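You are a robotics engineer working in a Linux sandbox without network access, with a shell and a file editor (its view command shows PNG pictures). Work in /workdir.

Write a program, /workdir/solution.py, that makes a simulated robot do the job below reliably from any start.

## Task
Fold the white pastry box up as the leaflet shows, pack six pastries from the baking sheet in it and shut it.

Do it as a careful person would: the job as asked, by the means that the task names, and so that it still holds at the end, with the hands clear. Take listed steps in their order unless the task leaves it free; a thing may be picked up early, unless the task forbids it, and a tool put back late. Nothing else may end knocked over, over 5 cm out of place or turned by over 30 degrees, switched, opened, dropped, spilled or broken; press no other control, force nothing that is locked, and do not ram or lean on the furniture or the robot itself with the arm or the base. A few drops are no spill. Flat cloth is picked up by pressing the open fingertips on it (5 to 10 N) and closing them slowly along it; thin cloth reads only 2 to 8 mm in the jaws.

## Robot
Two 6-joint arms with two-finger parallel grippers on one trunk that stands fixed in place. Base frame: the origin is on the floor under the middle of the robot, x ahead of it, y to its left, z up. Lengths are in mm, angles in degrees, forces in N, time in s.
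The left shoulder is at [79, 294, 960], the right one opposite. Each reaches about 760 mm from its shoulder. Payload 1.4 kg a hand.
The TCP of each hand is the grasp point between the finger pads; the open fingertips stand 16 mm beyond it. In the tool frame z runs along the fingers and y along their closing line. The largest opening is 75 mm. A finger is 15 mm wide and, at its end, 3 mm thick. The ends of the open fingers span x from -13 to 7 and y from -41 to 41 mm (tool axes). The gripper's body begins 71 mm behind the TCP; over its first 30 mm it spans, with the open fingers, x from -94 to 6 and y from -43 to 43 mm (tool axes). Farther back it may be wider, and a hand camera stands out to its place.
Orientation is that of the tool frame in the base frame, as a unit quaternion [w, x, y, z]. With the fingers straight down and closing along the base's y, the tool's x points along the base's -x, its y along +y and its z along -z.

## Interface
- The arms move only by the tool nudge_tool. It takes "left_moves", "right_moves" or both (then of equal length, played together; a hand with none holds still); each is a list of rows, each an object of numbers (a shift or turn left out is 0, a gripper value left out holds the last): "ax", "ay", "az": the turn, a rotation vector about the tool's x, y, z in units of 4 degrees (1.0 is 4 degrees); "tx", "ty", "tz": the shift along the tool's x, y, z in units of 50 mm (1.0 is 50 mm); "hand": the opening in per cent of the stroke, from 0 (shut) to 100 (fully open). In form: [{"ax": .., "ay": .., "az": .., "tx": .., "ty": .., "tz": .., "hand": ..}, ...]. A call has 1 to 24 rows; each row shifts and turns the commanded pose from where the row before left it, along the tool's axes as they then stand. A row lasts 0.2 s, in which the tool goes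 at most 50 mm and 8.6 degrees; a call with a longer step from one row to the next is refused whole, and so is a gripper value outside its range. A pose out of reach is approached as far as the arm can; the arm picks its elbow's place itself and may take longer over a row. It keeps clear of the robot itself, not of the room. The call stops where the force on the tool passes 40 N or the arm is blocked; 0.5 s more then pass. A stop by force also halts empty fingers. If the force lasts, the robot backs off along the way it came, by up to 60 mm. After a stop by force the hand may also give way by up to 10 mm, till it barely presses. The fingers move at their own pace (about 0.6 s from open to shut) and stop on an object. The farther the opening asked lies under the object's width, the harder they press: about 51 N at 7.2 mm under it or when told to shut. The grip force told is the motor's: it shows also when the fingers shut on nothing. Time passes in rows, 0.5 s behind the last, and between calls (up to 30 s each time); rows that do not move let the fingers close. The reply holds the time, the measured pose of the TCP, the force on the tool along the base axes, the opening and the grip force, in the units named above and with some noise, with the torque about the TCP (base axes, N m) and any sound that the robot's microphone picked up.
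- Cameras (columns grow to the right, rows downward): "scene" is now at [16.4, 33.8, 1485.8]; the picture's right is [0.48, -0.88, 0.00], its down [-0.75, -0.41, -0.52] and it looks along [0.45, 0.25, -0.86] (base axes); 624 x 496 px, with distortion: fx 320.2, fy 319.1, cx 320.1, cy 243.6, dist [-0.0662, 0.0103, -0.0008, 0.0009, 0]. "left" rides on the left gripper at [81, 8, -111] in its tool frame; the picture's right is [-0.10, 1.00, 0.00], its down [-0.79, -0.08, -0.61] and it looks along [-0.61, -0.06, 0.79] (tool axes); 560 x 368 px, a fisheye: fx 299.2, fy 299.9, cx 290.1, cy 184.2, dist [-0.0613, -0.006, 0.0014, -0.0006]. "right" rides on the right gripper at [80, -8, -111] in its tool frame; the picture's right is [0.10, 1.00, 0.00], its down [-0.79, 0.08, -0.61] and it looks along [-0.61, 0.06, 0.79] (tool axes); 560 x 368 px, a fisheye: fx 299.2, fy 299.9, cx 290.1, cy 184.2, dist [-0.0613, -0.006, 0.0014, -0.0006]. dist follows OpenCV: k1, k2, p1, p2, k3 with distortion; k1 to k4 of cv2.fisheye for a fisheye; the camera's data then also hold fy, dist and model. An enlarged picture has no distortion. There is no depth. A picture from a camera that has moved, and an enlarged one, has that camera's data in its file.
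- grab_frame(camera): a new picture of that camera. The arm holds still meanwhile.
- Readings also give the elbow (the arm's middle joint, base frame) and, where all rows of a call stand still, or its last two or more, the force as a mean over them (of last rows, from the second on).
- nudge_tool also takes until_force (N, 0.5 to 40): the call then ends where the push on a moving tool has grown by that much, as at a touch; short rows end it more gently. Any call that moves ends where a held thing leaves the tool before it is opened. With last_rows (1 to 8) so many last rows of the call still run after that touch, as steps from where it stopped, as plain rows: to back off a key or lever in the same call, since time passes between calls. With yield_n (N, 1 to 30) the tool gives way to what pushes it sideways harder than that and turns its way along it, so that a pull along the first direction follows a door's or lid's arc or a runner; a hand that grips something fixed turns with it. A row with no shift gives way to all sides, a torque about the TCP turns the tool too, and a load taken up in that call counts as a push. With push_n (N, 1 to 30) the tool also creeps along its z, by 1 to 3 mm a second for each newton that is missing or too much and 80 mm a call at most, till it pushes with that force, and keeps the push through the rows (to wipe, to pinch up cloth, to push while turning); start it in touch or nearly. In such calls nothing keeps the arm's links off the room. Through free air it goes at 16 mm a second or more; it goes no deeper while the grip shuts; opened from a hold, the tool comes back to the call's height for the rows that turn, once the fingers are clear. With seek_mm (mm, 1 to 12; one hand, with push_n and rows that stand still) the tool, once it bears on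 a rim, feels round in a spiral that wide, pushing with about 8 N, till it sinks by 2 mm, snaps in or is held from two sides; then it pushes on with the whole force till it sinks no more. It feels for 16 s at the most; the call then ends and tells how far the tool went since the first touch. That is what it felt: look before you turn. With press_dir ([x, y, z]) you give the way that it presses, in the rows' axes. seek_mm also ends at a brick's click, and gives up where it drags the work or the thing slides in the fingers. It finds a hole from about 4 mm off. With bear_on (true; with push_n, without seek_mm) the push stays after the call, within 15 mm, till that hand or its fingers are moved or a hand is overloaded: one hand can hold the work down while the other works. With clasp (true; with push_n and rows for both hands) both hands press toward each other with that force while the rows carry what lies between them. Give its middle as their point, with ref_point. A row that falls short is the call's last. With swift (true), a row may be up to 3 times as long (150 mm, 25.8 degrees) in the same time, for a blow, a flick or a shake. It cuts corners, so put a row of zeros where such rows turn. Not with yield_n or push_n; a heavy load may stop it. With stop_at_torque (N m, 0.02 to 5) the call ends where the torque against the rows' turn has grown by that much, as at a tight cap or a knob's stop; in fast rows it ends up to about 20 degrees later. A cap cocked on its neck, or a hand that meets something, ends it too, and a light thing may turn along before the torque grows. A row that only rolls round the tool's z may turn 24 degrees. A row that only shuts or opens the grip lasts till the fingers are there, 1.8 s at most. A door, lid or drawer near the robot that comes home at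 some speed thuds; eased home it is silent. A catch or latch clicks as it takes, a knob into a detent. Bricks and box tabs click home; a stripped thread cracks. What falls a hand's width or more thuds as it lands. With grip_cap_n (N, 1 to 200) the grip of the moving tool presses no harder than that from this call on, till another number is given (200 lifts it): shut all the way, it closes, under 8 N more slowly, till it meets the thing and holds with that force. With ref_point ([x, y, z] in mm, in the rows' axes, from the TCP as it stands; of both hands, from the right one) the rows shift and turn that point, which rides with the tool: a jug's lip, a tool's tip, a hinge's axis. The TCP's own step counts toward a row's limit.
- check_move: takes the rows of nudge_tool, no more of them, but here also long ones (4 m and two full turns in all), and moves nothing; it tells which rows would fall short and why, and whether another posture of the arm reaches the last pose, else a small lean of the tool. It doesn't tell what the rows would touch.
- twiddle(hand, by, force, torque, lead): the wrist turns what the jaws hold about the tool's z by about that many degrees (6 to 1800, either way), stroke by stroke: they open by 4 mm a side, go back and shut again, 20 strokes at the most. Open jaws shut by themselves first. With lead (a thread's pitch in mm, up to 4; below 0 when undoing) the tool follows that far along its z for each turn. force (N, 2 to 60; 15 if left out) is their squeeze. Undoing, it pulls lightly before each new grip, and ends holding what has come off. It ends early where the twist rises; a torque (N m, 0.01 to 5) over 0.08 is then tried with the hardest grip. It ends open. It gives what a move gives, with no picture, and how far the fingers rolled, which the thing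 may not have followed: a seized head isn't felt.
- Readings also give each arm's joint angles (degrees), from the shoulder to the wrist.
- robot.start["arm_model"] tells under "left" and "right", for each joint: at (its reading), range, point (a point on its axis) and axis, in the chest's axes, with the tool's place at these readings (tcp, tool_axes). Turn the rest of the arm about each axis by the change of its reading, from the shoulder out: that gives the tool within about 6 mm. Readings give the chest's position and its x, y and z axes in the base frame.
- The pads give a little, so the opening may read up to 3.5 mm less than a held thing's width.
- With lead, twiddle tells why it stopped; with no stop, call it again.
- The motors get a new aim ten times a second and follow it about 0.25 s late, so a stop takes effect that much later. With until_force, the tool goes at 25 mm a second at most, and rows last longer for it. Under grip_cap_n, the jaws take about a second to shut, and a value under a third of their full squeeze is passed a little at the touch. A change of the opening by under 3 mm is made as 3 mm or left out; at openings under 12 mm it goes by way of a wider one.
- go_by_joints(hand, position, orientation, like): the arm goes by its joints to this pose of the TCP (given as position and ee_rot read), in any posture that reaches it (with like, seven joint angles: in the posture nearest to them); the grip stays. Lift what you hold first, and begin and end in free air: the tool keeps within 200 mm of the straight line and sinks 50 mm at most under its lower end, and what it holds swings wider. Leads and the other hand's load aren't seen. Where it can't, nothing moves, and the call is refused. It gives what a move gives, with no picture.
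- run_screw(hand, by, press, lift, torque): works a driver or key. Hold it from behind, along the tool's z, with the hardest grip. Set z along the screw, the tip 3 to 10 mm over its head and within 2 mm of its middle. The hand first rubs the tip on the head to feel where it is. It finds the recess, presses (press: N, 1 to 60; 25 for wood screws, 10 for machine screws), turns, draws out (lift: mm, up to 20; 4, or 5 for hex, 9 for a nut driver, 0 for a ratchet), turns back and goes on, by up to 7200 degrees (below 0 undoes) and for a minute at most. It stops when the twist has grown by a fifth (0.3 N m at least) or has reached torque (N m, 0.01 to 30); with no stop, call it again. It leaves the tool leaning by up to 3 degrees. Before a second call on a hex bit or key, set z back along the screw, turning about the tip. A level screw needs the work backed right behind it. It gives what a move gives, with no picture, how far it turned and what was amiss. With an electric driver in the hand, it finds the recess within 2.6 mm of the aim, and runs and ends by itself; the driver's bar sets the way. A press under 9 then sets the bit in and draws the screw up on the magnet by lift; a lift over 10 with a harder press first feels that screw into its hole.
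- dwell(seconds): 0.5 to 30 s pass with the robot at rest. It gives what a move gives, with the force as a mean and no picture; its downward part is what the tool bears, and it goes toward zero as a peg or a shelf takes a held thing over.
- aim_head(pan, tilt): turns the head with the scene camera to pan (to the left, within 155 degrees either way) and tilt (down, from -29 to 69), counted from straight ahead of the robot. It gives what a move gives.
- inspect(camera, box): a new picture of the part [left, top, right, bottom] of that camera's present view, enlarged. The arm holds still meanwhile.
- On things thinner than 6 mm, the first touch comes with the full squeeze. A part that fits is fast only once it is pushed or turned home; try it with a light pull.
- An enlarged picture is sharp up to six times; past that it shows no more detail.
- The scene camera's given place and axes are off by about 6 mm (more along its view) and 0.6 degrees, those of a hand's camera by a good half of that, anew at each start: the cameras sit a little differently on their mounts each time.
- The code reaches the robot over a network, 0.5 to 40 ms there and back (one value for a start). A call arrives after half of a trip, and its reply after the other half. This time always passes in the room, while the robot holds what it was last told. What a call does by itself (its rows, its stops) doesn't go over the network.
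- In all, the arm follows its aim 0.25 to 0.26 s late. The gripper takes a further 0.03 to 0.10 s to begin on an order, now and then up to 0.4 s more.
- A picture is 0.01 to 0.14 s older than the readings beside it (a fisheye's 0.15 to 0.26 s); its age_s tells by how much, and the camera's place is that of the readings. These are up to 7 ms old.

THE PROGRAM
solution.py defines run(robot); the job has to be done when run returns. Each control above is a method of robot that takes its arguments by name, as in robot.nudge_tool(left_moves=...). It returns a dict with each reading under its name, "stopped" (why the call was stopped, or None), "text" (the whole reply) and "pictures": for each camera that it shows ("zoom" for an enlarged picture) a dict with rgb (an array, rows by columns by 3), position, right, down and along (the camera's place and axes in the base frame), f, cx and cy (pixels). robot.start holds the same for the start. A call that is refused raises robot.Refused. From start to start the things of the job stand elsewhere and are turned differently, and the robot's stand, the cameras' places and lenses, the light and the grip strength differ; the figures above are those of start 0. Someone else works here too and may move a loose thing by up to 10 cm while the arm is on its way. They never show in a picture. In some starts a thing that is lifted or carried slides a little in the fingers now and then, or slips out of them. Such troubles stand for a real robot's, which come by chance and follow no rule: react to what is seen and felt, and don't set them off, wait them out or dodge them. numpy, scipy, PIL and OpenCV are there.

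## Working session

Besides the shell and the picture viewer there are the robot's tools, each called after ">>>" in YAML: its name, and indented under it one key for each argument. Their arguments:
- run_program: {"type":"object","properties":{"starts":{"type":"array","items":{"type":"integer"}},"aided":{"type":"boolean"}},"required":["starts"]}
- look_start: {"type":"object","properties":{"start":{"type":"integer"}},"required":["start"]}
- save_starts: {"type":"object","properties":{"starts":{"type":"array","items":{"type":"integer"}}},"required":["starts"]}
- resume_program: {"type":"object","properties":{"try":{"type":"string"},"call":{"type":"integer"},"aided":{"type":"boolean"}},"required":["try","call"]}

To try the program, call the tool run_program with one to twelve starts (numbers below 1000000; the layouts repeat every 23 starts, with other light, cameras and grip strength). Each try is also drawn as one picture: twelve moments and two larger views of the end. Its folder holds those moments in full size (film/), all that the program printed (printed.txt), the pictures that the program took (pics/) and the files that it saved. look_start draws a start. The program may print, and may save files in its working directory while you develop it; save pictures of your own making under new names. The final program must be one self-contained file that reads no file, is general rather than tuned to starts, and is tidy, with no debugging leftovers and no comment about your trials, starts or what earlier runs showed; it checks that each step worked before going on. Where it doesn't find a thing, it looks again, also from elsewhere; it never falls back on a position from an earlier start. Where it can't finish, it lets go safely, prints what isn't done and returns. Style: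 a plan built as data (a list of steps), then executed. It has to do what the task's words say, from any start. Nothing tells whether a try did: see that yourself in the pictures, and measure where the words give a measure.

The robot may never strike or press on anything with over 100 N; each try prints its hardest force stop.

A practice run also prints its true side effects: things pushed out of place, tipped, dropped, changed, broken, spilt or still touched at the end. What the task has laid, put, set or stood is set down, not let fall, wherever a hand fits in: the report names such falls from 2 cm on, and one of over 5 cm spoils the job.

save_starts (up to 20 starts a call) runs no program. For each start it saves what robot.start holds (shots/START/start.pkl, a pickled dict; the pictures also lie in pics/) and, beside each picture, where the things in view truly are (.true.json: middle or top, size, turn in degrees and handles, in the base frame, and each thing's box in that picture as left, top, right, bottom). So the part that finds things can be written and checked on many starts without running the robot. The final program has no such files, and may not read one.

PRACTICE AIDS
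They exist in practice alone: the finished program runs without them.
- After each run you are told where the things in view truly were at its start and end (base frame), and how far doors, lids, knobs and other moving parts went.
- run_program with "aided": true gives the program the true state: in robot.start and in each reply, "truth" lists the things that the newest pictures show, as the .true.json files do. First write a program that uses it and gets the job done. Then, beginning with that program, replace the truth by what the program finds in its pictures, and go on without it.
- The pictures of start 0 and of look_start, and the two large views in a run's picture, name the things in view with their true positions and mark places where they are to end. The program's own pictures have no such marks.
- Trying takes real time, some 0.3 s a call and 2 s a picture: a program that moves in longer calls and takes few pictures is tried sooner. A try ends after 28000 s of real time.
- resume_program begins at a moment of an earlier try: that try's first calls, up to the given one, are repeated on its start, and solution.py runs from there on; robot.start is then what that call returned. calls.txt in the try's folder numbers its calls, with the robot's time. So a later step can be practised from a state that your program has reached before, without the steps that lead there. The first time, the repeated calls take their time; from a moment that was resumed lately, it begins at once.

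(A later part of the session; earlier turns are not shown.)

```bash
cd /workdir; cat src/d_see.py
```

```text
# ---------------------------------------------------------------- cameras

@dataclass
class View:
    """A picture with its camera's place and axes (columns: right, down, along)."""
    lens: dict
    place: np.ndarray
    axes: np.ndarray
    hidden: np.ndarray = None       # pixels where the robot itself may show

    @classmethod
    def of(cls, picture):
        axes = np.column_stack([picture["right"], picture["down"], picture["along"]])
        return cls(picture, np.array(picture["position"], float), Rotation.from_matrix(axes).as_matrix())

    @property
    def rgb(self):
        return self.lens["rgb"]

    def moved(self, change):
        return replace(self, place=self.place + change[:3], axes=turn(change[3:]) @ self.axes)

    def onto(self, points, height):
        """Where the rays through the points meet the level at that height."""
        rays = points - self.place
        return self.place + rays * (height - self.place[2]) / rays[..., 2:]

    def pixels(self, points):
        lens, local = self.lens, (np.asarray(points, float) - self.place) @ self.axes
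        depth = np.maximum(local[..., 2], 1.0)
        x, y = local[..., 0] / depth, local[..., 1] / depth
        if lens.get("model") == "fisheye":
            radius = np.maximum(np.hypot(local[..., 0], local[..., 1]), 1e-9)
            angle = np.minimum(np.arctan2(radius, local[..., 2]), 1.6)
            scale = angle * (1 + sum(k * angle ** (2 * i + 2) for i, k in enumerate(lens["dist"]))) / radius
            x, y = local[..., 0] * scale, local[..., 1] * scale
        elif lens.get("model") == "radial":
            k1, k2, p1, p2, k3 = lens["dist"]
            square = x * x + y * y
            gain = 1 + k1 * square + k2 * square ** 2 + k3 * square ** 3
            x, y = (x * gain + 2 * p1 * x * y + p2 * (square + 2 * x * x),
                    y * gain + 2 * p2 * x * y + p1 * (square + 2 * y * y))
        return np.stack([lens["f"] * x + lens["cx"], lens.get("fy", lens["f"]) * y + lens["cy"]], -1)


def sample(image, pixels, outside=None):
    columns, rows = np.ascontiguousarray(np.moveaxis(pixels, -1, 0), np.float32)
    if outside is None:
        return cv2.remap(image, columns, rows, cv2.INTER_LINEAR, borderMode=cv2.BORDER_REPLICATE)
    return cv2.remap(image, columns, rows, cv2.INTER_NEAREST, borderValue=outside)


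def hand_parts(gap):
    """Corners of convex pieces that enclose the gripper, in the tool frame."""
    finger = [(6, 0, 16), (-5, 0, 16), (6, 2.5, 16), (-5, 2.5, 16), (6, 0, -12), (6, 6, -12), (-28, 6, -12), (-28, 0, -12)]
    root = finger[4:] + [(6, 25, -55), (6, 0, -65), (-65, 25, -52), (-90, 25, -65), (-90, 0, -65), (6, 25, -65)]
    parts = [(np.array(part, float) + vec(0, gap / 2, 0)) * vec(1, side, 1) for side in (1, -1) for part in (finger, root)]
    return parts + [np.array([(x, y, z) for x in (-94, 8) for y in (-45, 45) for z in (-64, -100)], float)]


def arm_parts(arm):
    """Corners of convex pieces that enclose the whole arm, in the base frame."""
    tcp, axes, joints, _ = arm.chain(arm.true_angles())
    ball = unit(np.array([corner for corner in product((-1, 0, 1), repeat=3) if np.abs(corner).sum() % 2], float))
    links = [np.vstack([joints[i] + radius * ball, joints[i + 1] + radius * ball]) for i, radius in enumerate((75, 80, 85, 65, 60))]
    mount = np.vstack([arm.camera[0] + 32 * ball, vec(-20, 0, -160) + 14 * ball])
    return links + [part @ axes.T + tcp for part in hand_parts(arm.gap) + [BULK[BULK[:, 0] < 10], mount]]


def filled(corners):
    first, second = np.triu_indices(len(corners), 1)
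    return np.vstack([corners] + [corners[first] * t + corners[second] * (1 - t) for t in (0.25, 0.5, 0.75)])


def paint(view, parts, grow):
    mask = np.zeros(view.rgb.shape[:2], np.uint8)
    for corners in parts:
        pixels = np.clip(view.pixels(filled(corners)), -4000, 4000)
        cv2.fillConvexPoly(mask, cv2.convexHull(pixels.round().astype(np.int32)), 1)
    return cv2.dilate(mask, np.ones((2 * grow + 1, 2 * grow + 1), np.uint8))


def colours(view):
    """Maps that shadows hardly change: tint (blue against red) and lack of green; and the brightness."""
    red, green, blue = np.moveaxis(np.log(cv2.GaussianBlur(view.rgb.astype(np.float32), (0, 0), 0.7) + 8), -1, 0)
    return blue - red, 0.62 * red + 0.38 * blue - green, blue


# ---------------------------------------------------------------- the table, seen from above

CELL = 4.0
GROUND = np.stack([*np.meshgrid(np.arange(100, 950, CELL), np.arange(-620, 860, CELL), indexing="ij")], -1)
GROUND = np.dstack([GROUND, np.full(GROUND.shape[:2], TABLE)])
UNDER_PLATE = 192.0                 # the robot's plate hides the table up to here
LOW, SOFT, TALL = 26, 120, 250      # heights of the baking sheet with its pastries, of cloth, and of anything else


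def lookup(grid, points):
    cells = ((points[..., :2] - GROUND[0, 0, :2]) / CELL).round().astype(int)
    return grid[np.clip(cells[..., 0], 0, grid.shape[0] - 1), np.clip(cells[..., 1], 0, grid.shape[1] - 1)]


def distance_to(mask):
    return CELL * np.minimum(cv2.distanceTransform((~mask).astype(np.uint8), cv2.DIST_L2, 5), 999)


def opened(mask, radius):
    return distance_to(distance_to(~mask) > radius) <= radius


def patches(mask):
    count, labels = cv2.connectedComponents(mask.astype(np.uint8))
    return [labels == label for label in range(1, count)]


def from_above(view):
    """The colour maps over the table's plane, and where the picture shows it."""
    pixels = view.pixels(GROUND)
    return [sample(image, pixels) for image in colours(view)], (sample(view.hidden, pixels, 1) == 0) & (GROUND[..., 0] > UNDER_PLATE)


def silhouette(view, box):
    """The part of the table that the box hides from the camera."""
    mask = np.zeros(GROUND.shape[:2], np.uint8)
    for name, panel in PANELS.items():
        cells = (view.onto(box.on(name, lifted(panel.outline, CARD / 2)), TABLE) - GROUND[0, 0])[:, 1::-1] / CELL
        cv2.fillPoly(mask, [(cells * 8).round().astype(np.int32)], 1, shift=3)
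    return mask > 0


class Room:
    """The table top and what else stands on it."""

    def __init__(self, view):
        (tint, red, light), seen = from_above(view)
        ahead = seen & (np.abs(GROUND[..., :2] - (540, 200)) < (220, 330)).all(-1)
        self.tint = np.percentile(tint[ahead], 28)
        wood = seen & (np.abs(tint - self.tint) < 0.17)
        self.red, self.light = np.median(red[wood & ahead]), np.median(light[wood & ahead])
        wood = opened(wood & (light > self.light - 0.35), 24)
        top = np.any([patch for patch in patches(wood) if (patch & ahead).any()], axis=0)
        if not top.any():
            raise Failed("the table is not to be seen")
        corners = cv2.boxPoints(cv2.minAreaRect(np.argwhere(top)[:, ::-1].astype(np.int32)))
        self.inside = distance_to(cv2.fillConvexPoly(np.zeros(top.shape, np.uint8), corners.round().astype(np.int32), 1) == 0)
        self.things = np.zeros(top.shape)
        self.chart()

    def chart(self):
        self.free = distance_to(self.things > 0) - distance_to(self.things == 0)
        self.height = TABLE + np.max([height * (distance_to(self.things >= height) < spare)
                                      for height, spare in ((LOW, 10), (SOFT, 22), (TALL, 22))], axis=0)

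    def update(self, view, box):
        """Note the things that the picture shows beside the box."""
        (tint, red, light), seen = from_above(view)
        seen &= distance_to(silhouette(view, box)) > 9
        cloth = opened(seen & (red > self.red + 0.15), 8)
        other = seen & (self.inside > 14) & (np.abs(tint - self.tint) > 0.2) & (distance_to(cloth) > 12)
        things = SOFT * cloth
        for patch in patches(opened(~opened(~other, 6), 8)):
            if self.inside[patch].max() > 45:
                bright = (patch & (light > self.light)).sum() * CELL ** 2 > 6000
                things[patch] = TALL if bright else LOW
        self.things = np.where(seen, things, self.things)
        self.chart()

    def bare(self, points):
        """Which points of the table's plane are bare wood."""
        return (lookup(self.inside, points) > 5) & (lookup(self.free, points) > 5) & (points[..., 0] > UNDER_PLATE)

    def spare(self, points):
        """How far the points are above the things on the table."""
        return (points[:, 2] - lookup(self.height, points)).min()

    def leeway(self, box, poses):
        """How far the box would stay from the other things and from falling off the table at each pose (x, y, yaw)."""
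        rim = box.local(np.vstack([box.on(name, lifted(edge_samples(panel.outline, 14)[0], 0)) for name, panel in PANELS.items()]))
        poses = np.asarray(poses, float)
        spots = (rim[:, 0] + 1j * rim[:, 1]) * np.exp(1j * np.radians(poses[:, 2:])) + poses[:, :1] + 1j * poses[:, 1:2]
        return np.minimum(lookup(self.free, np.dstack([spots.real, spots.imag])).min(1), lookup(self.inside, poses) - 45)

    def route(self, box, goal):
        """Poses in short steps that lead the box to the goal, by a detour where that keeps it off the other things."""
        def leg(first, last):
            count = 1 + int(first.apart(last) / 30)
            return [first.toward(last, share) for share in np.arange(1, count + 1) / count]

        def cost(poses):
            leeway = self.leeway(box, [(pose.x, pose.y, pose.yaw) for pose in poses])
            return sum(a.apart(b) for a, b in zip([box] + poses, poses)) + 12 * np.maximum(16 - leeway, 0).sum()

        half = box.toward(goal, 0.5).yaw
        detours = [replace(box, x=x, y=y, yaw=yaw) for x, y, yaw in
                   product((370, 420, 470), range(150, 451, 60), (box.yaw, half, goal.yaw, half + 180))]
        return min([leg(box, goal)] + [leg(box, via) + leg(via, goal) for via in detours], key=cost)

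    def search(self, view, box, turns, radius):
        """The poses within that radius of the box at which its silhouette fits the picture best."""
        (tint, _, light), seen = from_above(view)
        telling = seen & (self.inside > 0) & (self.things < TALL) & (tint > self.tint - 0.15)
        card = np.where((tint > self.tint + 0.2) & (light > self.light - 0.45), 1, -1) * telling
        near = np.linalg.norm(GROUND[..., :2] - (box.x, box.y), axis=-1) < radius
        centre = np.array(card.shape) // 2
        found = []
        for angle in turns:
            model = Box(*GROUND[(*centre,)][:2], box.yaw + angle, box.folds)
            mask = silhouette(view.moved(vec(model.x - box.x, model.y - box.y, 0, 0, 0, 0)), model)
            ring = ~mask & (distance_to(mask) < 18)
            fit = cv2.filter2D(card.astype(np.float32), -1, mask / mask.sum() - ring / ring.sum(), borderType=cv2.BORDER_CONSTANT)
            cell = np.unravel_index(np.argmax(np.where(near, fit, -9)), fit.shape)
            found.append((fit[cell], Box(*GROUND[cell][:2], wrap(model.yaw), box.folds)))
        poses = []
        for _, pose in sorted(found, key=lambda item: -item[0]):
            if all(pose.apart(other) > 35 for other in poses):
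                poses.append(pose)
        return poses


# ---------------------------------------------------------------- fitting the box's edges to a picture

def card_map(view):
    """An image in which the white card is high, and the table and the card's brown cut faces are low."""
    tint, _, light = colours(view)
    return tint + 0.3 * light


class Edges:
    """The edges of the box at which a camera sees white card give way to the table or to a cut face."""

    def __init__(self, view, box, room, names=NAMES):
        axes, shifts = box.placements()
        eyes = np.einsum("pji,pj->pi", axes, view.place - shifts)

        def nearest_card(points, skip):
            """The share of the way to each point at which its ray meets the first panel."""
            rays = np.einsum("pji,nj->npi", axes, points - view.place)
            share = (CARD / 2 - eyes[:, 2]) / (rays[..., 2] + 1e-9)
            hits = np.dstack([eyes[:, :2] + share[..., None] * rays[..., :2], np.ones(share.shape)])
            met = (np.einsum("npi,pki->npk", hits, BOUNDS).max(-1) < 0) & (np.arange(len(axes)) != skip)
            return np.where(met, share, np.inf).min(1)

        chosen = np.isin(EDGE_PANEL, [NAMES.index(name) for name in names if not (name in FRONT_EARS and box.rolled())])
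        panel, normal, cut = EDGE_PANEL[chosen], EDGE_NORMAL[chosen], EDGE_CUT[chosen]
        face = np.sign(eyes[panel, 2:] - CARD / 2) * Z
        local = EDGE_POINT[chosen] + (Z + face) * CARD / 2
        sight = unit(eyes[panel] - local)
        width = CARD * np.maximum((sight * normal).sum(1), 0)
        brown = cut & (width > 1.1)
        side = unit(cross(cross(Z, normal), sight))
        side *= np.sign((side * (normal - face * brown[:, None])).sum(1, keepdims=True))
        local = np.where(cut[:, None], local, EDGE_POINT[chosen] + (Z + side / 2) * CARD / 2)
        self.panel, self.local = panel, local
        points, beyond = self.place(axes, shifts), self.place(axes, shifts, side * (width[:, None] + 3))
        distance = np.linalg.norm(points - view.place, axis=1)
        visible = (nearest_card(points, panel[:, None]) - 1) * distance > -0.7
        backed = np.isfinite(nearest_card(beyond, -1))
        framed = ~backed & room.bare(view.onto(beyond, TABLE)) & (np.abs(sight[:, 2]) > 0.08)
        near, far = visible & (brown | framed), visible & brown & backed
        self.panel = np.r_[panel[near], panel[far]]
        self.local = np.vstack([local[near], (local - face * CARD)[far]])
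        tangent = cross(Z, np.vstack([normal[near], normal[far]]))
        self.pixels = view.pixels(self.place(axes, shifts))
        along = view.pixels(self.place(axes, shifts, tangent)) - self.pixels
        outward = view.pixels(self.place(axes, shifts, np.vstack([side[near], -side[far]]))) - self.pixels
        across = unit(np.stack([-along[:, 1], along[:, 0]], -1) + 1e-9)
        self.across = across * np.sign((outward * across).sum(1, keepdims=True))
        keep = sample(view.hidden, np.vstack([self.pixels, vec(0, 0)])[None], 1)[0, :-1] == 0
        self.panel, self.local, self.pixels, self.across = (part[keep] for part in (self.panel, self.local, self.pixels, self.across))

    def place(self, axes, shifts, offset=0.0):
        return np.einsum("nij,nj->ni", axes[self.panel], self.local + offset) + shifts[self.panel]

    def evidence(self, image):
        """Positive for each point that lies on a step of the image, negative for each that does not."""
        if not len(self.panel):
            return np.zeros(0)
        inner, outer = sample(image, np.stack([self.pixels - 1.5 * self.across, self.pixels + 1.5 * self.across]))
        return np.clip((inner - outer) / 0.25, 0, 1) - 0.35

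    def steps(self, image, hidden, reach):
        """How far along its normal each point's step lies, and whether there is one."""
        offsets = np.arange(-reach - 1, reach + 1.01, 0.5)
        line = self.pixels[:, None] + offsets[None, :, None] * self.across[:, None]
        beside = np.stack([-self.across[:, 1], self.across[:, 0]], -1)[:, None]
        profile = sum(sample(image, line + k * beside) for k in (-1.5, 0, 1.5)) / 3
        drop = np.minimum(profile[:, :-4] - profile[:, 4:], 0.6) * (sample(hidden, line, 1)[:, 2:-2] == 0)
        offsets, index = offsets[2:-2], np.arange(len(line))
        best = np.clip(np.argmax(drop * np.exp(-0.5 * (offsets / reach) ** 2), 1), 1, len(offsets) - 2)
        before, peak, after = drop[index, best - 1], drop[index, best], drop[index, best + 1]
        fraction = np.clip((before - after) / (2 * np.minimum(before - 2 * peak + after, -1e-6)), -1, 1)
        return offsets[best] + 0.5 * fraction, peak > 0.09


@dataclass
class Fit:
    view: View
    box: Box
    information: np.ndarray
    matched: int
    expected: int

    def good(self, least=60, share=0.65):
        return self.matched >= max(least, share * self.expected)

    def merit(self):
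        return self.matched - 0.5 * self.expected


def fit_edges(room, place, spread, reaches, names=NAMES):
    """Fit values with that spread about 0, where place(values) gives the view and the box that they stand for."""
    values, prior = np.zeros(len(spread)), np.asarray(spread, float) ** -2
    image = card_map(place(values)[0])
    for reach in reaches:
        view, box = place(values)
        edges = Edges(view, box, room, names)
        if len(edges.panel) < 10:
            return Fit(view, box, np.diag(prior), 0, 0)

        def outward(trial):
            seen, shape = place(trial)
            return ((seen.pixels(edges.place(*shape.placements())) - edges.pixels) * edges.across).sum(1)

        offsets, found = edges.steps(image, view.hidden, reach)
        slopes = np.stack([outward(values + 0.01 * e) / 0.01 for e in np.eye(len(values))], 1)[found]
        offsets, change = offsets[found], np.zeros(len(values))
        for scale in reach / vec(2, 4, 6, 8):
            weights = (1 + ((offsets - slopes @ change) / max(scale, 0.6)) ** 2) ** -1.5 / max(scale, 0.7) ** 2 / 3
            information = slopes.T @ (slopes * weights[:, None]) + np.diag(prior)
            change = np.linalg.solve(information, slopes.T @ (weights * offsets) - values * prior)
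        values = values + change
    return Fit(*place(values), information, int((np.abs(offsets - slopes @ change) < 1.3).sum()), len(found))


def fit_view(room, view, box, spread):
    """Where the camera must be for the box to show as it does."""
    return fit_edges(room, lambda values: (view.moved(values), box), spread, (28, 20, 14, 9, 5, 3, 2, 2))


def fit_box(room, view, box, loose, reaches, names=NAMES):
    """The pose of the box, and the folds that `loose` gives a spread for."""
    def place(values):
        return view, box.moved(values).folded({name: box.fold(name) + change for name, change in zip(loose, values[3:])})
    return fit_edges(room, place, [12, 12, 4, *loose.values()], reaches, names)


def scan_fold(room, view, box, name, low, high):
    """The angle between those at which the panel's edges fit the picture best; in doubt, the one expected."""
    image, names = card_map(view), family(name)
    crease = box.crease(name)
    length = max(np.linalg.norm(cross(box.on(member, FACES[member]) - crease.origin, crease.axis), axis=1).max() for member in names)
    angles = np.arange(max(low, -30 if "ear" in name else -3), high, 80 / length)
    scores = [Edges(view, box.folded({name: angle}), room, names).evidence(image).sum() for angle in angles]
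    return angles[np.argmax(scores - 0.04 * np.abs(angles - box.fold(name)))]
```

```bash
cd /workdir; cat src/e_eyes.py; cat dev/devlib.py; cat dev/lg; cat dev/mk
```

```text
# ---------------------------------------------------------------- pastries

PASTRY_RADIUS, PASTRY_HEIGHT = 22.0, 19.0
SHEET_FLOOR = TABLE + 4


def find_pastries(view, middle, reach, cell):
    """Middles of the round, golden things within reach of a point, with the tint of each."""
    steps = np.arange(-reach, reach + cell, cell)
    level = SHEET_FLOOR + PASTRY_HEIGHT / 2
    grid = np.dstack([*np.meshgrid(middle[0] + steps, middle[1] + steps, indexing="ij"), np.full((len(steps),) * 2, level)])
    pixels = view.pixels(grid)
    tint, red, _ = (sample(image, pixels) for image in colours(view))
    seen = (sample(view.hidden, pixels, 1) == 0).astype(np.float32)
    offsets = np.arange(-int(36 / cell), int(36 / cell) + 1) * cell
    radius = np.hypot(offsets, offsets[:, None])

    def mean(image, shape):
        shape = shape.astype(np.float32) / shape.sum()
        share = cv2.filter2D(seen, -1, shape, borderType=cv2.BORDER_CONSTANT)
        return np.where(share > 0.4, cv2.filter2D(image * seen, -1, shape, borderType=cv2.BORDER_CONSTANT) / (share + 1e-6), np.nan)

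    disc, ring = radius < 17, (radius > 27) & (radius < 35)
    core = mean(tint, disc)
    contrast = np.nan_to_num((mean(tint, ring) - core) * (mean(red, disc) < np.median(red) + 0.2)) * seen
    found = []
    while contrast.max() > 0.25:
        peak = np.unravel_index(np.argmax(contrast), contrast.shape)
        away = np.linalg.norm(grid - grid[peak], axis=-1)
        dough = np.argwhere((away < 29) & (tint < core[peak] + 0.4 * contrast[peak]) & (seen > 0))
        found.append((grid[0, 0] + cell * np.r_[(dough.mean(0)), 0], core[peak]))
        contrast[away < 36] = 0
    return found


# ---------------------------------------------------------------- measuring the arms' errors

@dataclass
class HandShot:
    """A hand camera's picture with what is needed to place it once the arm's errors are known."""
    arm: Arm
    angles: np.ndarray
    read: View

    def view(self, offset, mount):
        tcp, axes = self.arm.chain(self.angles + offset)[:2]
        place, frame = self.arm.camera
        return replace(self.read, place=tcp + axes @ (place + mount[:3]), axes=axes @ turn(mount[3:]) @ frame)


def viewpoints(arm, box, count=8):
    """Widely differing poses from which the hand's camera sees the flat blank, in a short order."""
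    random, found = np.random.default_rng(1), []
    for _ in range(2500):
        seen = box.at(random.uniform(-60, 60), random.uniform(-110, 110), 0)
        axes = downward(arm.bearing(seen) + random.uniform(-75, 75), random.uniform(-20, 30), random.uniform(-50, 50))
        along = axes @ arm.camera[1][:, 2]
        aim = Aim(seen - along * random.uniform(220, 330) + axes @ (TIP - arm.camera[0]), axes, STROKE)
        hull = aim.hull()
        if along[2] < -0.55 and hull[:, 2].min() > TABLE + 55 and hull[:, 0].min() > 200 and arm.room.spare(hull) > 25:
            angles = arm.angles_for(aim, None, 12)
            found += [(aim, angles[0])] if angles else []
        if len(found) == 80:
            break
    if len(found) < count:
        raise Failed(f"the {arm.name} hand cannot look at the blank")
    angles = np.array([q for _, q in found])
    picked = [np.argmin(np.linalg.norm(angles - angles.mean(0), axis=1))]
    while len(picked) < count:
        picked.append(np.argmax(np.linalg.norm(angles[:, None] - angles[picked], axis=-1).min(1)))
    order = [picked.pop(0)]
    while picked:
        order.append(picked.pop(np.argmin(np.abs(angles[picked] - angles[order[-1]]).max(1))))
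    return [found[index][0] for index in order]


def fit_arms(arms, sightings, box):
    """Joint offsets and camera mounts, and the blank's true pose, from views that were fitted with the blank at `box`."""
    spread = np.r_[np.tile([1, 0.8, 0.8, 2, 1.5, 2, 3, 3, 3, 0.3, 0.3, 0.3], 2), 15, 15, 2]
    roots = [np.linalg.cholesky(np.linalg.inv(np.linalg.inv(fit.information) + np.diag([0.6] * 3 + [0.15] * 3) ** 2)).T
             for _, fit in sightings]

    def split(values):
        return {arm: (values[12 * i:12 * i + 6], values[12 * i + 6:12 * i + 12]) for i, arm in enumerate(arms)}, box.moved(values[24:])

    def misfit(values):
        errors, true_box = split(values)
        parts = [values / spread]
        for (shot, fit), root in zip(sightings, roots):
            view = shot.view(*errors[shot.arm])
            shift = box.at(true_box.local(view.place)) - fit.view.place
            parts.append(root @ np.r_[shift, turn_of(box.axes @ true_box.axes.T @ view.axes @ fit.view.axes.T)])
        return np.concatenate(parts)

    result = least_squares(misfit, np.zeros(len(spread)), x_scale=spread, loss="soft_l1", f_scale=2.0, max_nfev=12)
    log('  arms rms', np.sqrt(np.mean(result.fun[len(spread):] ** 2)), 'n', len(sightings), result.x[:6], result.x[12:18], result.x[24:])  #D
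    return split(result.x)


# ---------------------------------------------------------------- looking

HEAD_POSES = [(14, 58), (30, 58), (-5, 58), (14, 45), (14, 68)]
HEAD_ERROR = [10, 10, 8, 0.7, 0.7, 1.2]


class Eyes:
    """The cameras, and what they have shown of the table."""

    def __init__(self, body):
        self.body = body
        self.error = np.zeros(6)        # what the head camera's given pose is off by
        self.room = self.wide = None

    def placed(self, picture):
        view = View.of(picture).moved(self.error)
        view.hidden = paint(view, [part for arm in self.body.arms for part in arm_parts(arm)], 2)
        return view

    def overview(self):
        self.wide = self.placed(self.body.robot.grab_frame(camera="scene")["pictures"]["scene"])
        return self.wide

    def close_up(self, box):
        pixels = self.wide.pixels(np.vstack([box.on(name, FACES[name]) for name in PANELS]))
        size = vec(*self.wide.rgb.shape[1::-1])
        half = size * min(0.5, ((np.ptp(pixels, axis=0) / 2 + 12) / size).max())
        middle = np.clip((pixels.min(0) + pixels.max(0)) / 2, half, size - half)
        corners = [int(value) for value in (*(middle - half), *(middle + half))]
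        return self.placed(self.body.robot.inspect(camera="scene", box=corners)["pictures"]["zoom"])

    def hand_shot(self, arm):
        view = View.of(self.body.robot.grab_frame(camera=arm.name)["pictures"][arm.name])
        axes = view.axes @ arm.camera[1].T
        tcp = view.place - axes @ arm.camera[0]
        view.hidden = paint(view, [part @ axes.T + tcp for part in hand_parts(arm.gap)], 9)
        arm.note(tcp, axes, arm.q)
        return HandShot(arm, arm.true_angles() - arm.offset, view)

    def chart(self, box):
        self.room = Room(self.overview())
        self.room.update(self.wide, box)
        for arm in self.body.arms:
            arm.room = self.room

    def survey(self):
        """Find the flat blank, wherever it lies."""
        for pan, tilt in HEAD_POSES:
            self.body.take(self.body.robot.aim_head(pan=pan, tilt=tilt))
            room = Room(self.overview())
            for pose in room.search(self.wide, Box(430, 200, 0), np.arange(0, 360, 5), 400)[:2]:
                view = self.close_up(pose)
                box = fit_box(room, view, pose, {}, (14, 9, 5, 3)).box
                if fit_view(room, view, box, HEAD_ERROR).good(120):
                    self.chart(box)
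                    return box
        raise Failed("the blank is not to be seen")

    def lies_still(self, box):
        fit = fit_box(self.room, self.close_up(box), box, {}, (14, 9, 5, 3))
        return fit.box.apart(box) < 5 and fit_view(self.room, fit.view, box, HEAD_ERROR).good(120)

    def calibrate(self, box):
        """Look at the flat blank from both hands, and bring the arms and the head's camera into one frame by it."""
        body, sightings = self.body, []
        for arm in body.arms:
            good = []
            for aim in viewpoints(arm, box):
                body.travel({arm: aim}, rest=1)
                shot = self.hand_shot(arm)
                fit = fit_view(self.room, shot.view(arm.offset, arm.mount), box, [10, 10, 10, 3, 3, 3])
                log('  ', arm.name, fit.matched, fit.expected, fit.view.place - shot.read.place)  #D
                good += [(shot, fit)] if fit.good(80) else []
            body.park(arm)
            if len(good) < 4 or not self.lies_still(box):
                raise Failed(f"the {arm.name} hand did not see the blank where it lay")
            sightings += good
        errors, true_box = fit_arms(body.arms, sightings, box)
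        for arm in body.arms:
            arm.offset, arm.mount = errors[arm]
            arm.aim = Aim(*arm.pose(), arm.gap)
        view = self.close_up(box)
        change = true_box.axes @ box.axes.T
        view = replace(view, place=true_box.at(box.local(view.place)), axes=change @ view.axes)
        fit, given = fit_view(self.room, view, true_box, HEAD_ERROR), View.of(view.lens)
        self.error = np.r_[fit.view.place - given.place, turn_of(fit.view.axes @ given.axes.T)]
        log('  head', self.error, fit.matched, fit.expected)  #D
        self.chart(true_box)
        return true_box

    def measure(self, view, box, doubts):
        """Fit the box to the picture; `doubts` gives the range of each fold that may have changed."""
        sure = [name for name in NAMES if not any(name in family(other) for other in doubts)]
        first = fit_box(self.room, view, box, {}, (12, 8, 5), sure)
        box = first.box if first.good(70, 0.5) else fit_box(self.room, view, box, {}, (12, 8, 5)).box
        for name in filter(doubts.get, NAMES):
            box = box.folded({name: scan_fold(self.room, view, box, name, *doubts[name])})
        locked = {**ROLLED, **dict.fromkeys(FRONT_EARS, 90)} if box.rolled() else {}
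        loose = {name: 4 if name in doubts else 1.5 for name in NAMES if (name in doubts or box.fold(name)) and name not in locked}
        return fit_box(self.room, view, box.folded(locked), loose, (5, 3, 2, 2))

    def guesses(self, shapes, doubts):
        """Rounds of poses to fit from, with their doubts: where the box should lie, then its silhouettes nearby, then anywhere."""
        yield shapes, doubts
        anything = {**{name: (angle - 30, angle + 30) for name, angle in shapes[0].folds.items() if angle}, **doubts}
        for turns, radius, count, unsure in ((np.arange(-30, 31, 6), 160, 2, doubts), (np.arange(0, 360, 5), 400, 6, anything)):
            for poses in zip(*[self.room.search(self.wide, shape, turns, radius)[:count] for shape in shapes]):
                yield poses, unsure

    def find(self, last, box, doubts):
        """The box as it now is, given how it last showed and how it should be by now."""
        changes = {name: box.fold(name) - last.fold(name) for name in doubts}
        shares = (0, 0.5, 1) if max(map(abs, changes.values()), default=0) > 6 else (0,)
        shapes = [box.folded({name: box.fold(name) - share * change for name, change in changes.items()}) for share in shares]
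        self.overview()
        fits, framed = [], None
        for number, (poses, unsure) in enumerate(self.guesses(shapes, doubts)):
            for pose in poses:
                if framed is None or pose.apart(framed) > 50:
                    view, framed = self.close_up(pose), pose
                fits.append(self.measure(view, pose, unsure))
                if fits[-1].good(150, 0.9):
                    break
            fit = max(fits, key=Fit.merit)
            self.quality = fit.matched, fit.expected  #D
            if fit.good(100, 0.68 if number else 0.9):
                self.room.update(self.wide, fit.box)
                return fit.box
        raise Failed("the box is not to be seen")

    def glance(self, box, doubts):
        """The box as far as it shows past the hands, or None where it is not as expected."""
        fit = self.measure(self.close_up(box), box, doubts)
        self.quality = fit.matched, fit.expected  #D
        if fit.expected < 50:
            return box
        return fit.box if fit.good(0, 0.5) and fit.box.apart(box) < 8 else None

    def pastries(self):
        """The pastries that the last overview shows."""
        found = find_pastries(self.wide, (450, 50), 520, CELL / 2)
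        return [place for place, tint in found if tint < self.room.tint - 0.12 and lookup(self.room.inside, place) > 10]

    def pastry_near(self, arm, place):
        """The pastry in front of the hand, as its camera sees it."""
        found = [seen for seen, _ in find_pastries(self.hand_shot(arm).view(arm.offset, arm.mount), place, 70, 1.0)]
        nearest = min(found, key=lambda seen: np.linalg.norm(seen - place), default=None)
        if nearest is None or np.linalg.norm((nearest - place)[:2]) > 18:
            raise Failed("the pastry is no longer there")
        return vec(*nearest[:2], place[2])


class Foresight:
    """Stands in for the eyes in a rehearsal: everything is as expected."""

    def __init__(self, room):
        self.room = room

    def glance(self, box, doubts):
        return box

    def pastry_near(self, arm, place):
        return place

# ---- development helpers
import pickle, os, json, time, sys, types, traceback
DRY=os.getcwd().startswith('/tmp/dry')
np.set_printoptions(precision=1,suppress=True,linewidth=220)
_m=types.ModuleType('sol'); sys.modules['sol']=_m
for _k,_v in list(globals().items()):
    if isinstance(_v,type) and _k in 'Aim Arm Body Box Crease View Room Eyes Job Hands Grasp Fit HandShot'.split(): _v.__module__='sol'; setattr(_m,_k,_v)
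G=types.SimpleNamespace(most=800,quiet=0,robot=None,gauge=None,help=False,stop=None,spy=True,t0=time.time(),job=None)
def r1(x): return round(float(x),1) if isinstance(x,(float,np.floating)) else x
def log(*a):
    if not G.quiet:
        with open('log.txt','a') as f: f.write(' '.join(str(r1(x)) for x in a).replace('np.float64','').replace('np.int64','')+'\n')
short=lambda k:''.join(w[0] for w in k.split())
def records(d,name='looks.pkl'):
    with open(d+'/'+name,'rb') as f:
        while True:
            try: r=pickle.load(f)
            except EOFError: return
            r['lens']['rgb']=cv2.imdecode(r.pop('png'),1); yield r
class Counted:
    def __init__(s,robot,n=0): s._r=robot; s.n=n; s.start=robot.start; s.Refused=robot.Refused; s.truth={}; s.pastries=[]; s.note(robot.start); s.t=robot.start['time_s']
    def note(s,r):
        s.fresh={}
        for t in r.get('truth') or []:
            n=t['name']; n=n[17:] if n.startswith('white pastry box ') else n
            s.truth[n]=t; s.fresh[n]=t
        s.seen=[t for t in r.get('truth') or [] if t['name']=='pastry']
    def __getattr__(s,k):
        f=getattr(s._r,k)
        def g(**kw):
            s.n+=1
            if s.n>G.most: raise SystemError('too many calls')
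            r=f(**kw); s.t=r.get('time_s',s.t)
            if r.get('pictures'): s.note(r)
            return r
        return g
def exact_box(things):
    t=things['white pastry box']; v=vec(t['centre'][0],t['centre'][1],t['yaw']); folds={k:h['now'] for k,h in things.items() if 'now' in h and k in PANELS}
    def res(p):
        b=Box(*p,folds); r=[*(p-v)]
        for k,h in G.robot.fresh.items():
            if k in PANELS and 'pivot' in h and PANELS[k].parent=='base': r+=list((np.array(h['pivot'])-b.crease(k).origin)[:2])
        return r
    return Box(*least_squares(res,v).x,folds)
def aided(): return not DRY and 'white pastry box' in G.robot.truth
def true_box():
    t=exact_box(G.robot.truth); cal,true=G.gauge; p=cal.at(true.local(vec(t.x,t.y,TABLE)))
    return Box(p[0],p[1],wrap(t.yaw+cal.yaw-true.yaw),t.folds)
def true_pastries(): return [G.gauge[0].at(G.gauge[1].local(np.array(t['centre']))) for t in G.robot.seen]
def keep(eyes,view,kind,**k):
    with open('looks.pkl','ab') as f:
        pickle.dump(dict(n=G.robot.n,kind=kind,lens={a:b for a,b in view.lens.items() if a!='rgb'},png=cv2.imencode('.png',view.rgb)[1],place=view.place,axes=view.axes,hidden=cv2.imencode('.png',view.hidden)[1],
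            room=(cv2.imencode('.png',np.minimum(eyes.room.inside,255).astype(np.uint8))[1],cv2.imencode('.png',eyes.room.things.astype(np.uint8))[1],eyes.room.tint,eyes.room.red,eyes.room.light),
            truth=true_box() if aided() and G.gauge else None,fresh=list(G.robot.fresh),pastries=true_pastries() if aided() and G.gauge else None,**k),f)
def unkeep(r):
    room=Room.__new__(Room); i,t,room.tint,room.red,room.light=r['room']; room.inside=cv2.imdecode(i,0).astype(float); room.things=cv2.imdecode(t,0).astype(float); room.chart()
    eyes=Eyes(None); eyes.room=room
    return eyes,View(r['lens'],r['place'],r['axes'],cv2.imdecode(r['hidden'],0))
def spy(job,names):
    if G.quiet or not G.spy or not aided(): return ''
    v=job.eyes.close_up(job.box); keep(job.eyes,v,'spy',prior=job.box); t=true_box(); f=G.robot.fresh
    return ' '.join(f"{short(k)}{'' if k in f else '?'}={t.fold(k):.0f}" for k in PANELS if short(k) in names.split())+(f" tilt {f['white pastry box']['tilt']}" if f.get('white pastry box',{}).get('tilt') else '')
def _wrap(cls,name):
    def deco(f):
        old=getattr(cls,name); setattr(cls,"raw_"+name,old); setattr(cls,name,lambda s,*a,**k:f(old,s,*a,**k))
    return deco
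@_wrap(Job,'rehearse')
def _(old,s,*a):
    G.quiet+=1
    try: return old(s,*a)
    finally: G.quiet-=1
@_wrap(Eyes,'close_up')
def _(old,s,box): G.zoom=old(s,box); return G.zoom
@_wrap(Eyes,'calibrate')
def _(old,s,box):
    b=old(s,box)
    if aided(): G.gauge=(b,exact_box(G.robot.truth)); log('  gauge',vec(b.x-G.gauge[1].x,b.y-G.gauge[1].y,wrap(b.yaw-G.gauge[1].yaw)))
    log(f'[{G.robot.n} {G.robot.t:.0f}s] blank',vec(b.x,b.y,b.yaw)); return b
@_wrap(Eyes,'hand_shot')
def _(old,s,arm):
    shot=old(s,arm)
    if not DRY: keep(s,shot.view(arm.offset,arm.mount),'hand')
    return shot
@_wrap(Eyes,'find')
def _(old,s,last,box,doubts):
    try: b=old(s,last,box,doubts)
    except Failed:
        if not(G.help and aided()): keep(s,s.wide,'wide',prior=box); keep(s,G.zoom,'find',last=last,prior=box,doubts=doubts,got=None); log('  lost',s.quality); raise
        b=None
    keep(s,s.wide,'wide',prior=box); keep(s,G.zoom,'find',last=last,prior=box,doubts=doubts,got=b)
    line=f'[{G.robot.n} {G.robot.t:.0f}s] q{s.quality[0]}/{s.quality[1]}'
    if b: line+=f' {vec(b.x,b.y,b.yaw)} '+' '.join(f'{short(k)}={b.fold(k):.0f}' for k in NAMES if k in doubts or abs(b.fold(k)-box.fold(k))>3)
    if aided():
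        t=true_box(); bad=b is None
        if b:
            e={k:b.fold(k)-t.fold(k) for k in G.robot.fresh if k in PANELS}; bad=b.apart(t)>8 or any(abs(v)>(12 if k in ROLLED else 6) for k,v in e.items())
            line+=f' | err {vec(b.x-t.x,b.y-t.y,wrap(b.yaw-t.yaw))} '+' '.join(f'{short(k)}{v:+.0f}' for k,v in e.items() if abs(v)>2.5)
        if bad: line+=' WRONG '+' '.join(f'{short(k)}={v:.0f}' for k,v in t.folds.items() if abs(v)>2 and k in G.robot.fresh)
        if bad and G.help: b=replace(t,folds={**(b or box).folds,**{k:t.fold(k) for k in G.robot.fresh if k in PANELS and (abs(t.fold(k))>1 or (b or box).fold(k))}})
    log(line); return b
@_wrap(Eyes,'glance')
def _(old,s,box,doubts):
    b=old(s,box,doubts); keep(s,G.zoom,'glance',prior=box,doubts=doubts,got=b); t=true_box() if aided() else None
    if b is None or 'lid' in doubts: log('  glance',s.quality,b and vec(b.x-box.x,b.y-box.y,b.yaw-box.yaw,b.fold('back wall'),b.fold('lid')),'true',t and vec(t.x-box.x,t.y-box.y,wrap(t.yaw-box.yaw),t.fold('back wall'),t.fold('lid')))
    if G.help and t:
        if 'lid' in doubts: s.hand_shot(s.body.right)
        if 'lid' in doubts and 'lid' in G.robot.fresh: return t
        return (b or box) if t.apart(box)<9 else None
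    return b
@_wrap(Eyes,'pastry_near')
def _(old,s,arm,place):
    p=old(s,arm,place); t=min(true_pastries(),key=lambda t:np.linalg.norm(t-p),default=None) if aided() else None
    log('    hand sees',(p-place)[:2],'' if t is None else ('true',t-place)); return p
def checkpoint(job,number):
    b=job.body; r,rep,w=b.robot,b.reply,job.eyes.wide; b.robot=None; b.reply={'text':'','stopped':None}
    pickle.dump((job,G.gauge,r.n,r.truth),open(f'ck_{number}.pkl','wb')); b.robot,b.reply=r,rep
def run(robot,resume=None):
    G.robot=robot=Counted(robot); first=0; steps=plan()
    if resume:
        job,G.gauge,robot.n,robot.truth=pickle.load(open(resume,'rb')); job.body.robot=robot; job.body.reply=robot.start; first=int(resume.split('_')[-1][:-4])
    else: body=Body(robot); job=Job(body,Eyes(body))
    G.job=job
    try:
        for number,step in list(enumerate(steps))[first:G.stop]:
            if not DRY: checkpoint(job,number)
            log(f'== {number} {step.text} (call {robot.n})')
            if not carry_out(job,step): log('NOT DONE',step.text); print('Not done:',step.text); break
        else: log('ALL DONE'); print('all done')
    except Exception: log(traceback.format_exc()); raise
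    log(f'end {robot.t:.0f}s real {time.time()-G.t0:.0f}s')
#!/bin/bash
# lg RUN_START [from-step [to-step]]
awk -v a=${2:-0} -v b=${3:-99} '/^== /{n=$2} n>=a&&n<=b' /workdir/runs/${1%_*}_start${1#*_}/log.txt | sed -E "s/Grasp\(name=|length=|, depth|side=|along=|slant=//g; s/ +/ /g" | cut -c1-${W:-170}
#!/bin/bash
# mk 'python settings'  -> development build;  mk final -> clean build
cd /workdir
if [ "$1" = final ]; then cat src/[a-z]_*.py | grep -v '  #D$' > solution.py
else (cat src/[a-z]_*.py dev/devlib.py; echo '# ---- launch'; echo "$1") > solution.py; fi
python3 -c "exec(compile(open('solution.py').read(),'solution.py','exec'))" && echo built
```

```bash
cd /workdir; W=170 dev/lg 063_12 11 11 | head -70; echo ======; W=170 dev/lg 063_20 11 11 | head -70
```

```text
== 11 roll the inner wall in till its tabs click (call 305)
 pose [405. 235. 22.] margin 12.0 of 1
 take ('right side', 43.1, -1, 0, 0=14.0), 89)
 pinch 2.4 [-1.3 0.6 -1.2] [ 0.1 -0.3 0.1]
[319 606s] q374/385 [402.5 235.3 21.8] rs=89 | err [ 1. -0.1 0. ] 
 pose [402.5 235.3 21.8] here margin 15.0 of 1
 roll (-30, -25, 1)
 hold (20, -70, -90, (0, 35)) [-3.9 0.5 -0.2] F [ 0.1 -0.2 -18. ]
 near [ 0.7 -1.1 1.5] [ 2.2 -4.2 1.8]
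 gain 1.0 miss [2.4 6.3 1.4] F [-0.3 0.6 1.1] gap 62.2 62 fw=81 wt=3 iw=2
 gain 0.8 miss [2.2 0.8 0.3] F [ 0. 2.7 -0.4] gap 62.2 62 fw=91 wt=8 iw=6
 gain 0.8 miss [ 2.3 -1.7 2.5] F [ 1. 4.5 -2.8] gap 62.2 62 fw=91 wt=16 iw=12
 gain 0.9 miss [2.2 2. 1. ] F [-0.1 2.9 -4. ] gap 62.2 62 fw=91 wt=41 iw=12
 gain 0.9 miss [ 3.1 3.3 -2.1] F [-1.3 -0. -4.5] gap 62.6 62 fw=91 wt=68 iw=12
 gain 0.7 miss [ 3. 0.4 -6.2] F [-1.8 -1.6 -4.6] gap 62.6 62 fw=90 wt=97 iw=12
 gain 0.6 miss [ 0.8 4.2 -0.1] F [-0.3 -0.5 -6.1] gap 47.6 42.3 fw=90 wt=98 iw=16
 gain 0.6 miss [1.9 3.1 2.3] F [ 0.4 0.3 -6.6] gap 29.6 28.7 fw=90 wt=98 iw=31
 persist stopped in row 3 (right hand): the held thing left the tool; the commanded pose is now the measured one
 gain 0.6 miss [1.6 1.6 1.7] F [-0.3 -0.3 -3.6] gap 21.1 21.3 fw=90 wt=98 iw=52
 gain 0.6 miss [-0.4 7.9 4.1] F [ 0.4 -1.1 -1.6] gap 18.4 9.7 fw=90 wt=98 iw=57
 squeezed 16.7 fw=89 wt=96 iw=62
 persist stopped in row 8 (right hand): the arm was blocked; the commanded pose is now the measured one
 persist stopped in row 8 (right hand): the arm was blocked; the commanded pose is now the measured one
 persist stopped in row 8 (right hand): the arm was blocked; the commanded pose is now the measured one
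 pressed 25 17.0 [0. 0. 0.] fw=88 wt=95 iw=64
 persist stopped in row 8 (right hand): the arm was blocked; the commanded pose is now the measured one
 persist stopped in row 8 (right hand): the arm was blocked; the commanded pose is now the measured one
 persist stopped in row 8 (right hand): the arm was blocked; the commanded pose is now the measured one
 pressed 14 17.3 [0. 0. 0.] fw=88 wt=95 iw=64
 persist stopped in row 8 (right hand): the arm was blocked; the commanded pose is now the measured one
 persist stopped in row 8 (right hand): the arm was blocked; the commanded pose is now the measured one
 persist stopped in row 8 (right hand): the arm was blocked; the commanded pose is now the measured one
 pressed 10 17.3 [0. 0. 0.] fw=88 wt=95 iw=64
 reset right False [-0. -0.6 0.1 -0.5 0.1 0.2]
 reset left False [-0. -0.1 -0.5 0.2 0. -0. ]
[374 676s] q330/368 [388.8 234. 17.1] fw=51 wt=45 iw=57 | err [1.4 0.1 0.3] 
 pose [405. 235. 22.] margin 12.0 of 1
 take ('left side', 43.1, 1, 0, 0=14.0), 89)
 pinch 2.4 [-1.1 2.1 -2.6] [-0.5 -0.6 2.6]
[387 698s] q369/392 [405.9 232.2 21.5] ls=88 | err [ 0.4 -0.3 -0.2] 
 pose [405.9 232.2 21.5] here margin 15.0 of 1
 roll (-30, -25, 1)
 hold (20, -70, -90, (0, 35)) [-0.9 0.2 -0. ] F [ 0.3 -0.2 -18. ]
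 near [0.5 0. 1.1] [ 1.2 -3.8 -0.9]
 gain 1.0 miss [ 0.8 -7.5 -2.6] F [-0. 1. -1.6] gap 62.9 62 fw=73 wt=68 iw=38
 gain 1.1 miss [ 0.9 -12.8 -2.7] F [ 0.8 1.8 -4.6] gap 62.9 62 fw=78 wt=76 iw=42
 gain 1.1 miss [ 2.3 -12.9 -2.6] F [ 0.4 1.2 -6.3] gap 62.9 62 fw=79 wt=76 iw=45
 gain 1.2 miss [ 3. -12.1 -3. ] F [ 0.4 0.8 -7.3] gap 63.2 62 fw=79 wt=75 iw=47
 gain 1.2 miss [ 4.1 -10.4 2.1] F [ 0.9 -1.5 -9.3] gap 63.2 62 fw=81 wt=68 iw=60
 gain 1.2 miss [ 1.5 -4.6 -2.7] F [ -0.3 0.7 -11.1] gap 62.9 62 fw=88 wt=89 iw=61
 gain 1.1 miss [ -2.9 -7. -10.8] F [ -1.2 0.7 -10.9] gap 44.2 24.6 fw=88 wt=96 iw=63
 gain 1.1 miss [ -7. 0.3 -14.1] F [-1.2 -1. -8.9] gap 25.2 23.2 fw=88 wt=96 iw=62
 gain 1.1 miss [ -8.1 2.1 -15. ] F [-0.5 -1.9 -3.5] gap 23.8 21.3 fw=88 wt=96 iw=62
 gain 1.1 miss [ -8.4 4. -12. ] F [ 0.6 -1.7 0.2] gap 21.1 9.7 fw=89 wt=86 iw=77
 squeezed 8.5 fw=90 wt=70 iw=110
 pressed 25 8.5 [-0.4 2.5 -0.5] fw=90 wt=70 iw=110
 pressed 14 8.5 [-0.4 2.5 -0.5] fw=90 wt=70 iw=110
 pressed 10 8.5 [-0.4 2.5 -0.5] fw=90 wt=70 iw=110
[433 748s] q375/392 [406.7 230. 21.7] fw=51 wt=49 iw=70 | err [ 0.5 0.4 -0.4] 
 pose [406.7 230. 21.7] here margin 15.0 of 1
 roll (-30, -25, 1)
 hold (20, -70, -90, (0, 35)) [-2.7 0.4 -0.3] F [ 0.2 -0.2 -17.8]
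 near [ 1.5 -0.7 0.7] [ 1.6 -1.6 -0.9]
 gain 1.0 miss [ 1.7 -9.9 2.2] F [ 1.2 2.3 -3.1] gap 62.9 62 fw=55 wt=59 iw=64
 gain 1.3 miss [ 2.4 -18.2 7.9] F [ 3.4 3.4 -8.8] gap 63.2 62 fw=55 wt=58 iw=64
 gain 1.6 miss [ 4.7 -20.5 9.3] F [ 2.7 2. -11.8] gap 63.2 62 fw=56 wt=58 iw=64
 gain 1.7 miss [ 4.6 -20.7 9.2] F [ 3.4 1.1 -14.8] gap 63.2 62 fw=56 wt=58 iw=64
 gain 1.8 miss [ 3.9 -17.3 14.8] F [ 4.7 -1.5 -16.9] gap 61.5 62 fw=56 wt=58 iw=64
 persist stopped in row 5 (right hand): the arm was blocked (hand on something outside); the commanded pose is now the measured one
 persist stopped in row 9 (right hand): the arm was blocked (hand on something outside); the commanded pose is now the measured one
======
== 11 roll the inner wall in till its tabs click (call 331)
 pose [405. 235. 22.] margin 12.0 of 1
 take ('right side', 43.1, -1, 0, 0=14.0), 89)
 pinch 2.3 [-1.8 0.7 -5.5] [-0.3 -0.5 1.6]
[344 648s] q348/359 [403.7 235.4 22.3] rs=88 | err [ 0.7 -0.1 -0. ] 
 pose [403.7 235.4 22.3] here margin 15.0 of 1
 roll (-30, -25, 1)
 hold (20, -70, -90, (0, 35)) [-2.7 -1. -2.2] F [ -0.7 1. -16.7]
 near [0.4 0.2 1.3] [ 3.2 -4.7 0.8]
 gain 1.0 miss [2.8 4.1 3.1] F [-0.2 1.1 0.4] gap 61.9 62 fw=80 wt=3 iw=2
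 gain 0.9 miss [3.4 0.8 2.1] F [ 0.4 3.3 -1.2] gap 61.8 62 fw=91 wt=8 iw=6
 gain 0.9 miss [ 3.2 -1. 3.5] F [ 0.4 4.4 -3.7] gap 61.8 62 fw=91 wt=20 iw=12
 gain 1.0 miss [3.1 3.3 0.7] F [-1. 2.2 -4.4] gap 61.9 62 fw=91 wt=48 iw=12
 gain 0.9 miss [ 4. 2.5 -4.1] F [-2.2 -0.7 -4.3] gap 62.3 62 fw=91 wt=79 iw=11
 gain 0.7 miss [ 3.4 0.5 -4.8] F [-2.1 -1.8 -4.7] gap 62.3 62 fw=91 wt=98 iw=14
 gain 0.6 miss [3.5 2.6 4. ] F [ 0.3 0.2 -7.5] gap 43.3 42.3 fw=91 wt=99 iw=17
 gain 0.6 miss [3.5 4.1 5.9] F [ 0.3 0.3 -7.2] gap 29.4 28.7 fw=91 wt=98 iw=31
 persist stopped in row 3 (right hand): the held thing left the tool; the commanded pose is now the measured one
 gain 0.6 miss [3.5 3.1 4.9] F [-0.3 0.1 -4.1] gap 21.1 21.3 fw=90 wt=98 iw=52
 gain 0.6 miss [3.8 7.1 7.3] F [-0. -1.3 -1.8] gap 18.2 9.7 fw=90 wt=98 iw=57
 squeezed 16.7 fw=89 wt=97 iw=61
 persist stopped in row 8 (right hand): the arm was blocked; the commanded pose is now the measured one
 persist stopped in row 8 (right hand): the arm was blocked; the commanded pose is now the measured one
 persist stopped in row 8 (right hand): the arm was blocked; the commanded pose is now the measured one
 pressed 25 16.9 [0. 0. 0.] fw=88 wt=95 iw=63
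 persist stopped in row 8 (right hand): the arm was blocked; the commanded pose is now the measured one
 persist stopped in row 8 (right hand): the arm was blocked; the commanded pose is now the measured one
 persist stopped in row 8 (right hand): the arm was blocked; the commanded pose is now the measured one
 pressed 14 17.3 [0. 0. 0.] fw=88 wt=95 iw=63
 persist stopped in row 8 (right hand): the arm was blocked; the commanded pose is now the measured one
 persist stopped in row 8 (right hand): the arm was blocked; the commanded pose is now the measured one
 persist stopped in row 8 (right hand): the arm was blocked; the commanded pose is now the measured one
 pressed 10 17.3 [0. 0. 0.] fw=88 wt=95 iw=64
ASTRAY right True [ 0.1 -1.9 1.3 -2. 0.9 0.4]
 reset right False [ 0.1 -0.7 0.6 -0.6 0.3 0.3]
 reset left False [-0. -0.7 0.3 -0.1 0.1 0.1]
[399 720s] q299/379 [387.8 234.4 15.9] fw=52 wt=42 iw=55 | err [ 0.4 -0.3 0. ] 
 pose [405. 235. 22.] margin 12.0 of 1
 take ('left side', 43.1, 1, 0, 0=14.0), 89)
 pinch 2.3 [-1.8 2.9 -2.7] [-0.4 -1. 2.8]
[412 742s] q361/384 [407.8 231.3 21.9] ls=88 | err [ 0.8 -0.6 0.2] 
 pose [407.8 231.3 21.9] here margin 15.0 of 1
 roll (-30, -25, 1)
 hold (20, -70, -90, (0, 35)) [-2.7 -0.7 -2.2] F [ -0.7 0.9 -16.8]
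 near [1.5 0.6 2.6] [ 0.2 -3.1 0.2]
 gain 1.0 miss [ 0.5 -7. -2.5] F [-0.1 1.2 -1.5] gap 62.9 62 fw=71 wt=68 iw=38
 gain 1.0 miss [ 0.9 -12.5 -1.3] F [ 0.8 1.7 -4.9] gap 63.1 62 fw=77 wt=74 iw=41
 gain 1.2 miss [ 2.2 -12.9 -3.2] F [ 0. 1.1 -6.2] gap 63.1 62 fw=79 wt=76 iw=45
 gain 1.2 miss [ 2.2 -13.5 -3. ] F [ 0.4 0.9 -7.9] gap 63.3 62 fw=79 wt=74 iw=48
 gain 1.2 miss [ 2.5 -11.4 1.2] F [ 0.7 -1.8 -9.6] gap 63.5 62 fw=83 wt=72 iw=62
 gain 1.2 miss [-0. -7. -1.] F [ -0.1 1.5 -12.5] gap 63.1 62 fw=88 wt=94 iw=60
 persist stopped in row 3 (right hand): the force on the tool passed its limit at 40 N (the readings are from after the stop); the commanded pose is now the measured one
 persist stopped in row 7 (right hand): the arm was blocked (hand on something outside); the commanded pose is now the measured one
 persist stopped in row 7 (right hand): the arm was blocked (hand on something outside); the commanded pose is now the measured one
 gain 1.2 miss [0. 0. 0.] F [0. 0. 0.] gap 24.5 24.6 fw=88 wt=96 iw=61
 gain 1.2 miss [ -6.8 -4.7 -12.4] F [ -1. -0.2 -11.2] gap 23.8 23.2 fw=88 wt=95 iw=64
 gain 1.2 miss [-10.5 -5. -14.9] F [-0.1 -0.5 -5. ] gap 23.6 21.3 fw=88 wt=94 iw=65
 gain 1.2 miss [-11.2 -0.9 -10.4] F [ 0.9 -1.1 -0.8] gap 23.0 9.7 fw=89 wt=92 iw=68 tilt 1
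 squeezed 8.4 fw=90 wt=71 iw=109
 persist stopped in row 9 (right hand): the arm was blocked; the commanded pose is now the measured one
 pressed 25 8.7 [-3.8 3.3 0.3] fw=90 wt=73 iw=107
 pressed 14 9.1 [-3.6 2.8 -0.2] fw=90 wt=74 iw=106
 pressed 10 9.1 [-3.6 2.8 -0.3] fw=90 wt=75 iw=106
 reset right False [ 0.3 -0.5 0.1 -0.3 0.4 -0. ]
 reset left False [ 0.3 -0.4 -0.1 0.1 -0. 0.1]
[463 803s] q279/294 [408.5 222.1 21.4] fw=89 wt=80 iw=100 | err [ 0.4 -0.4 0.2] 
```

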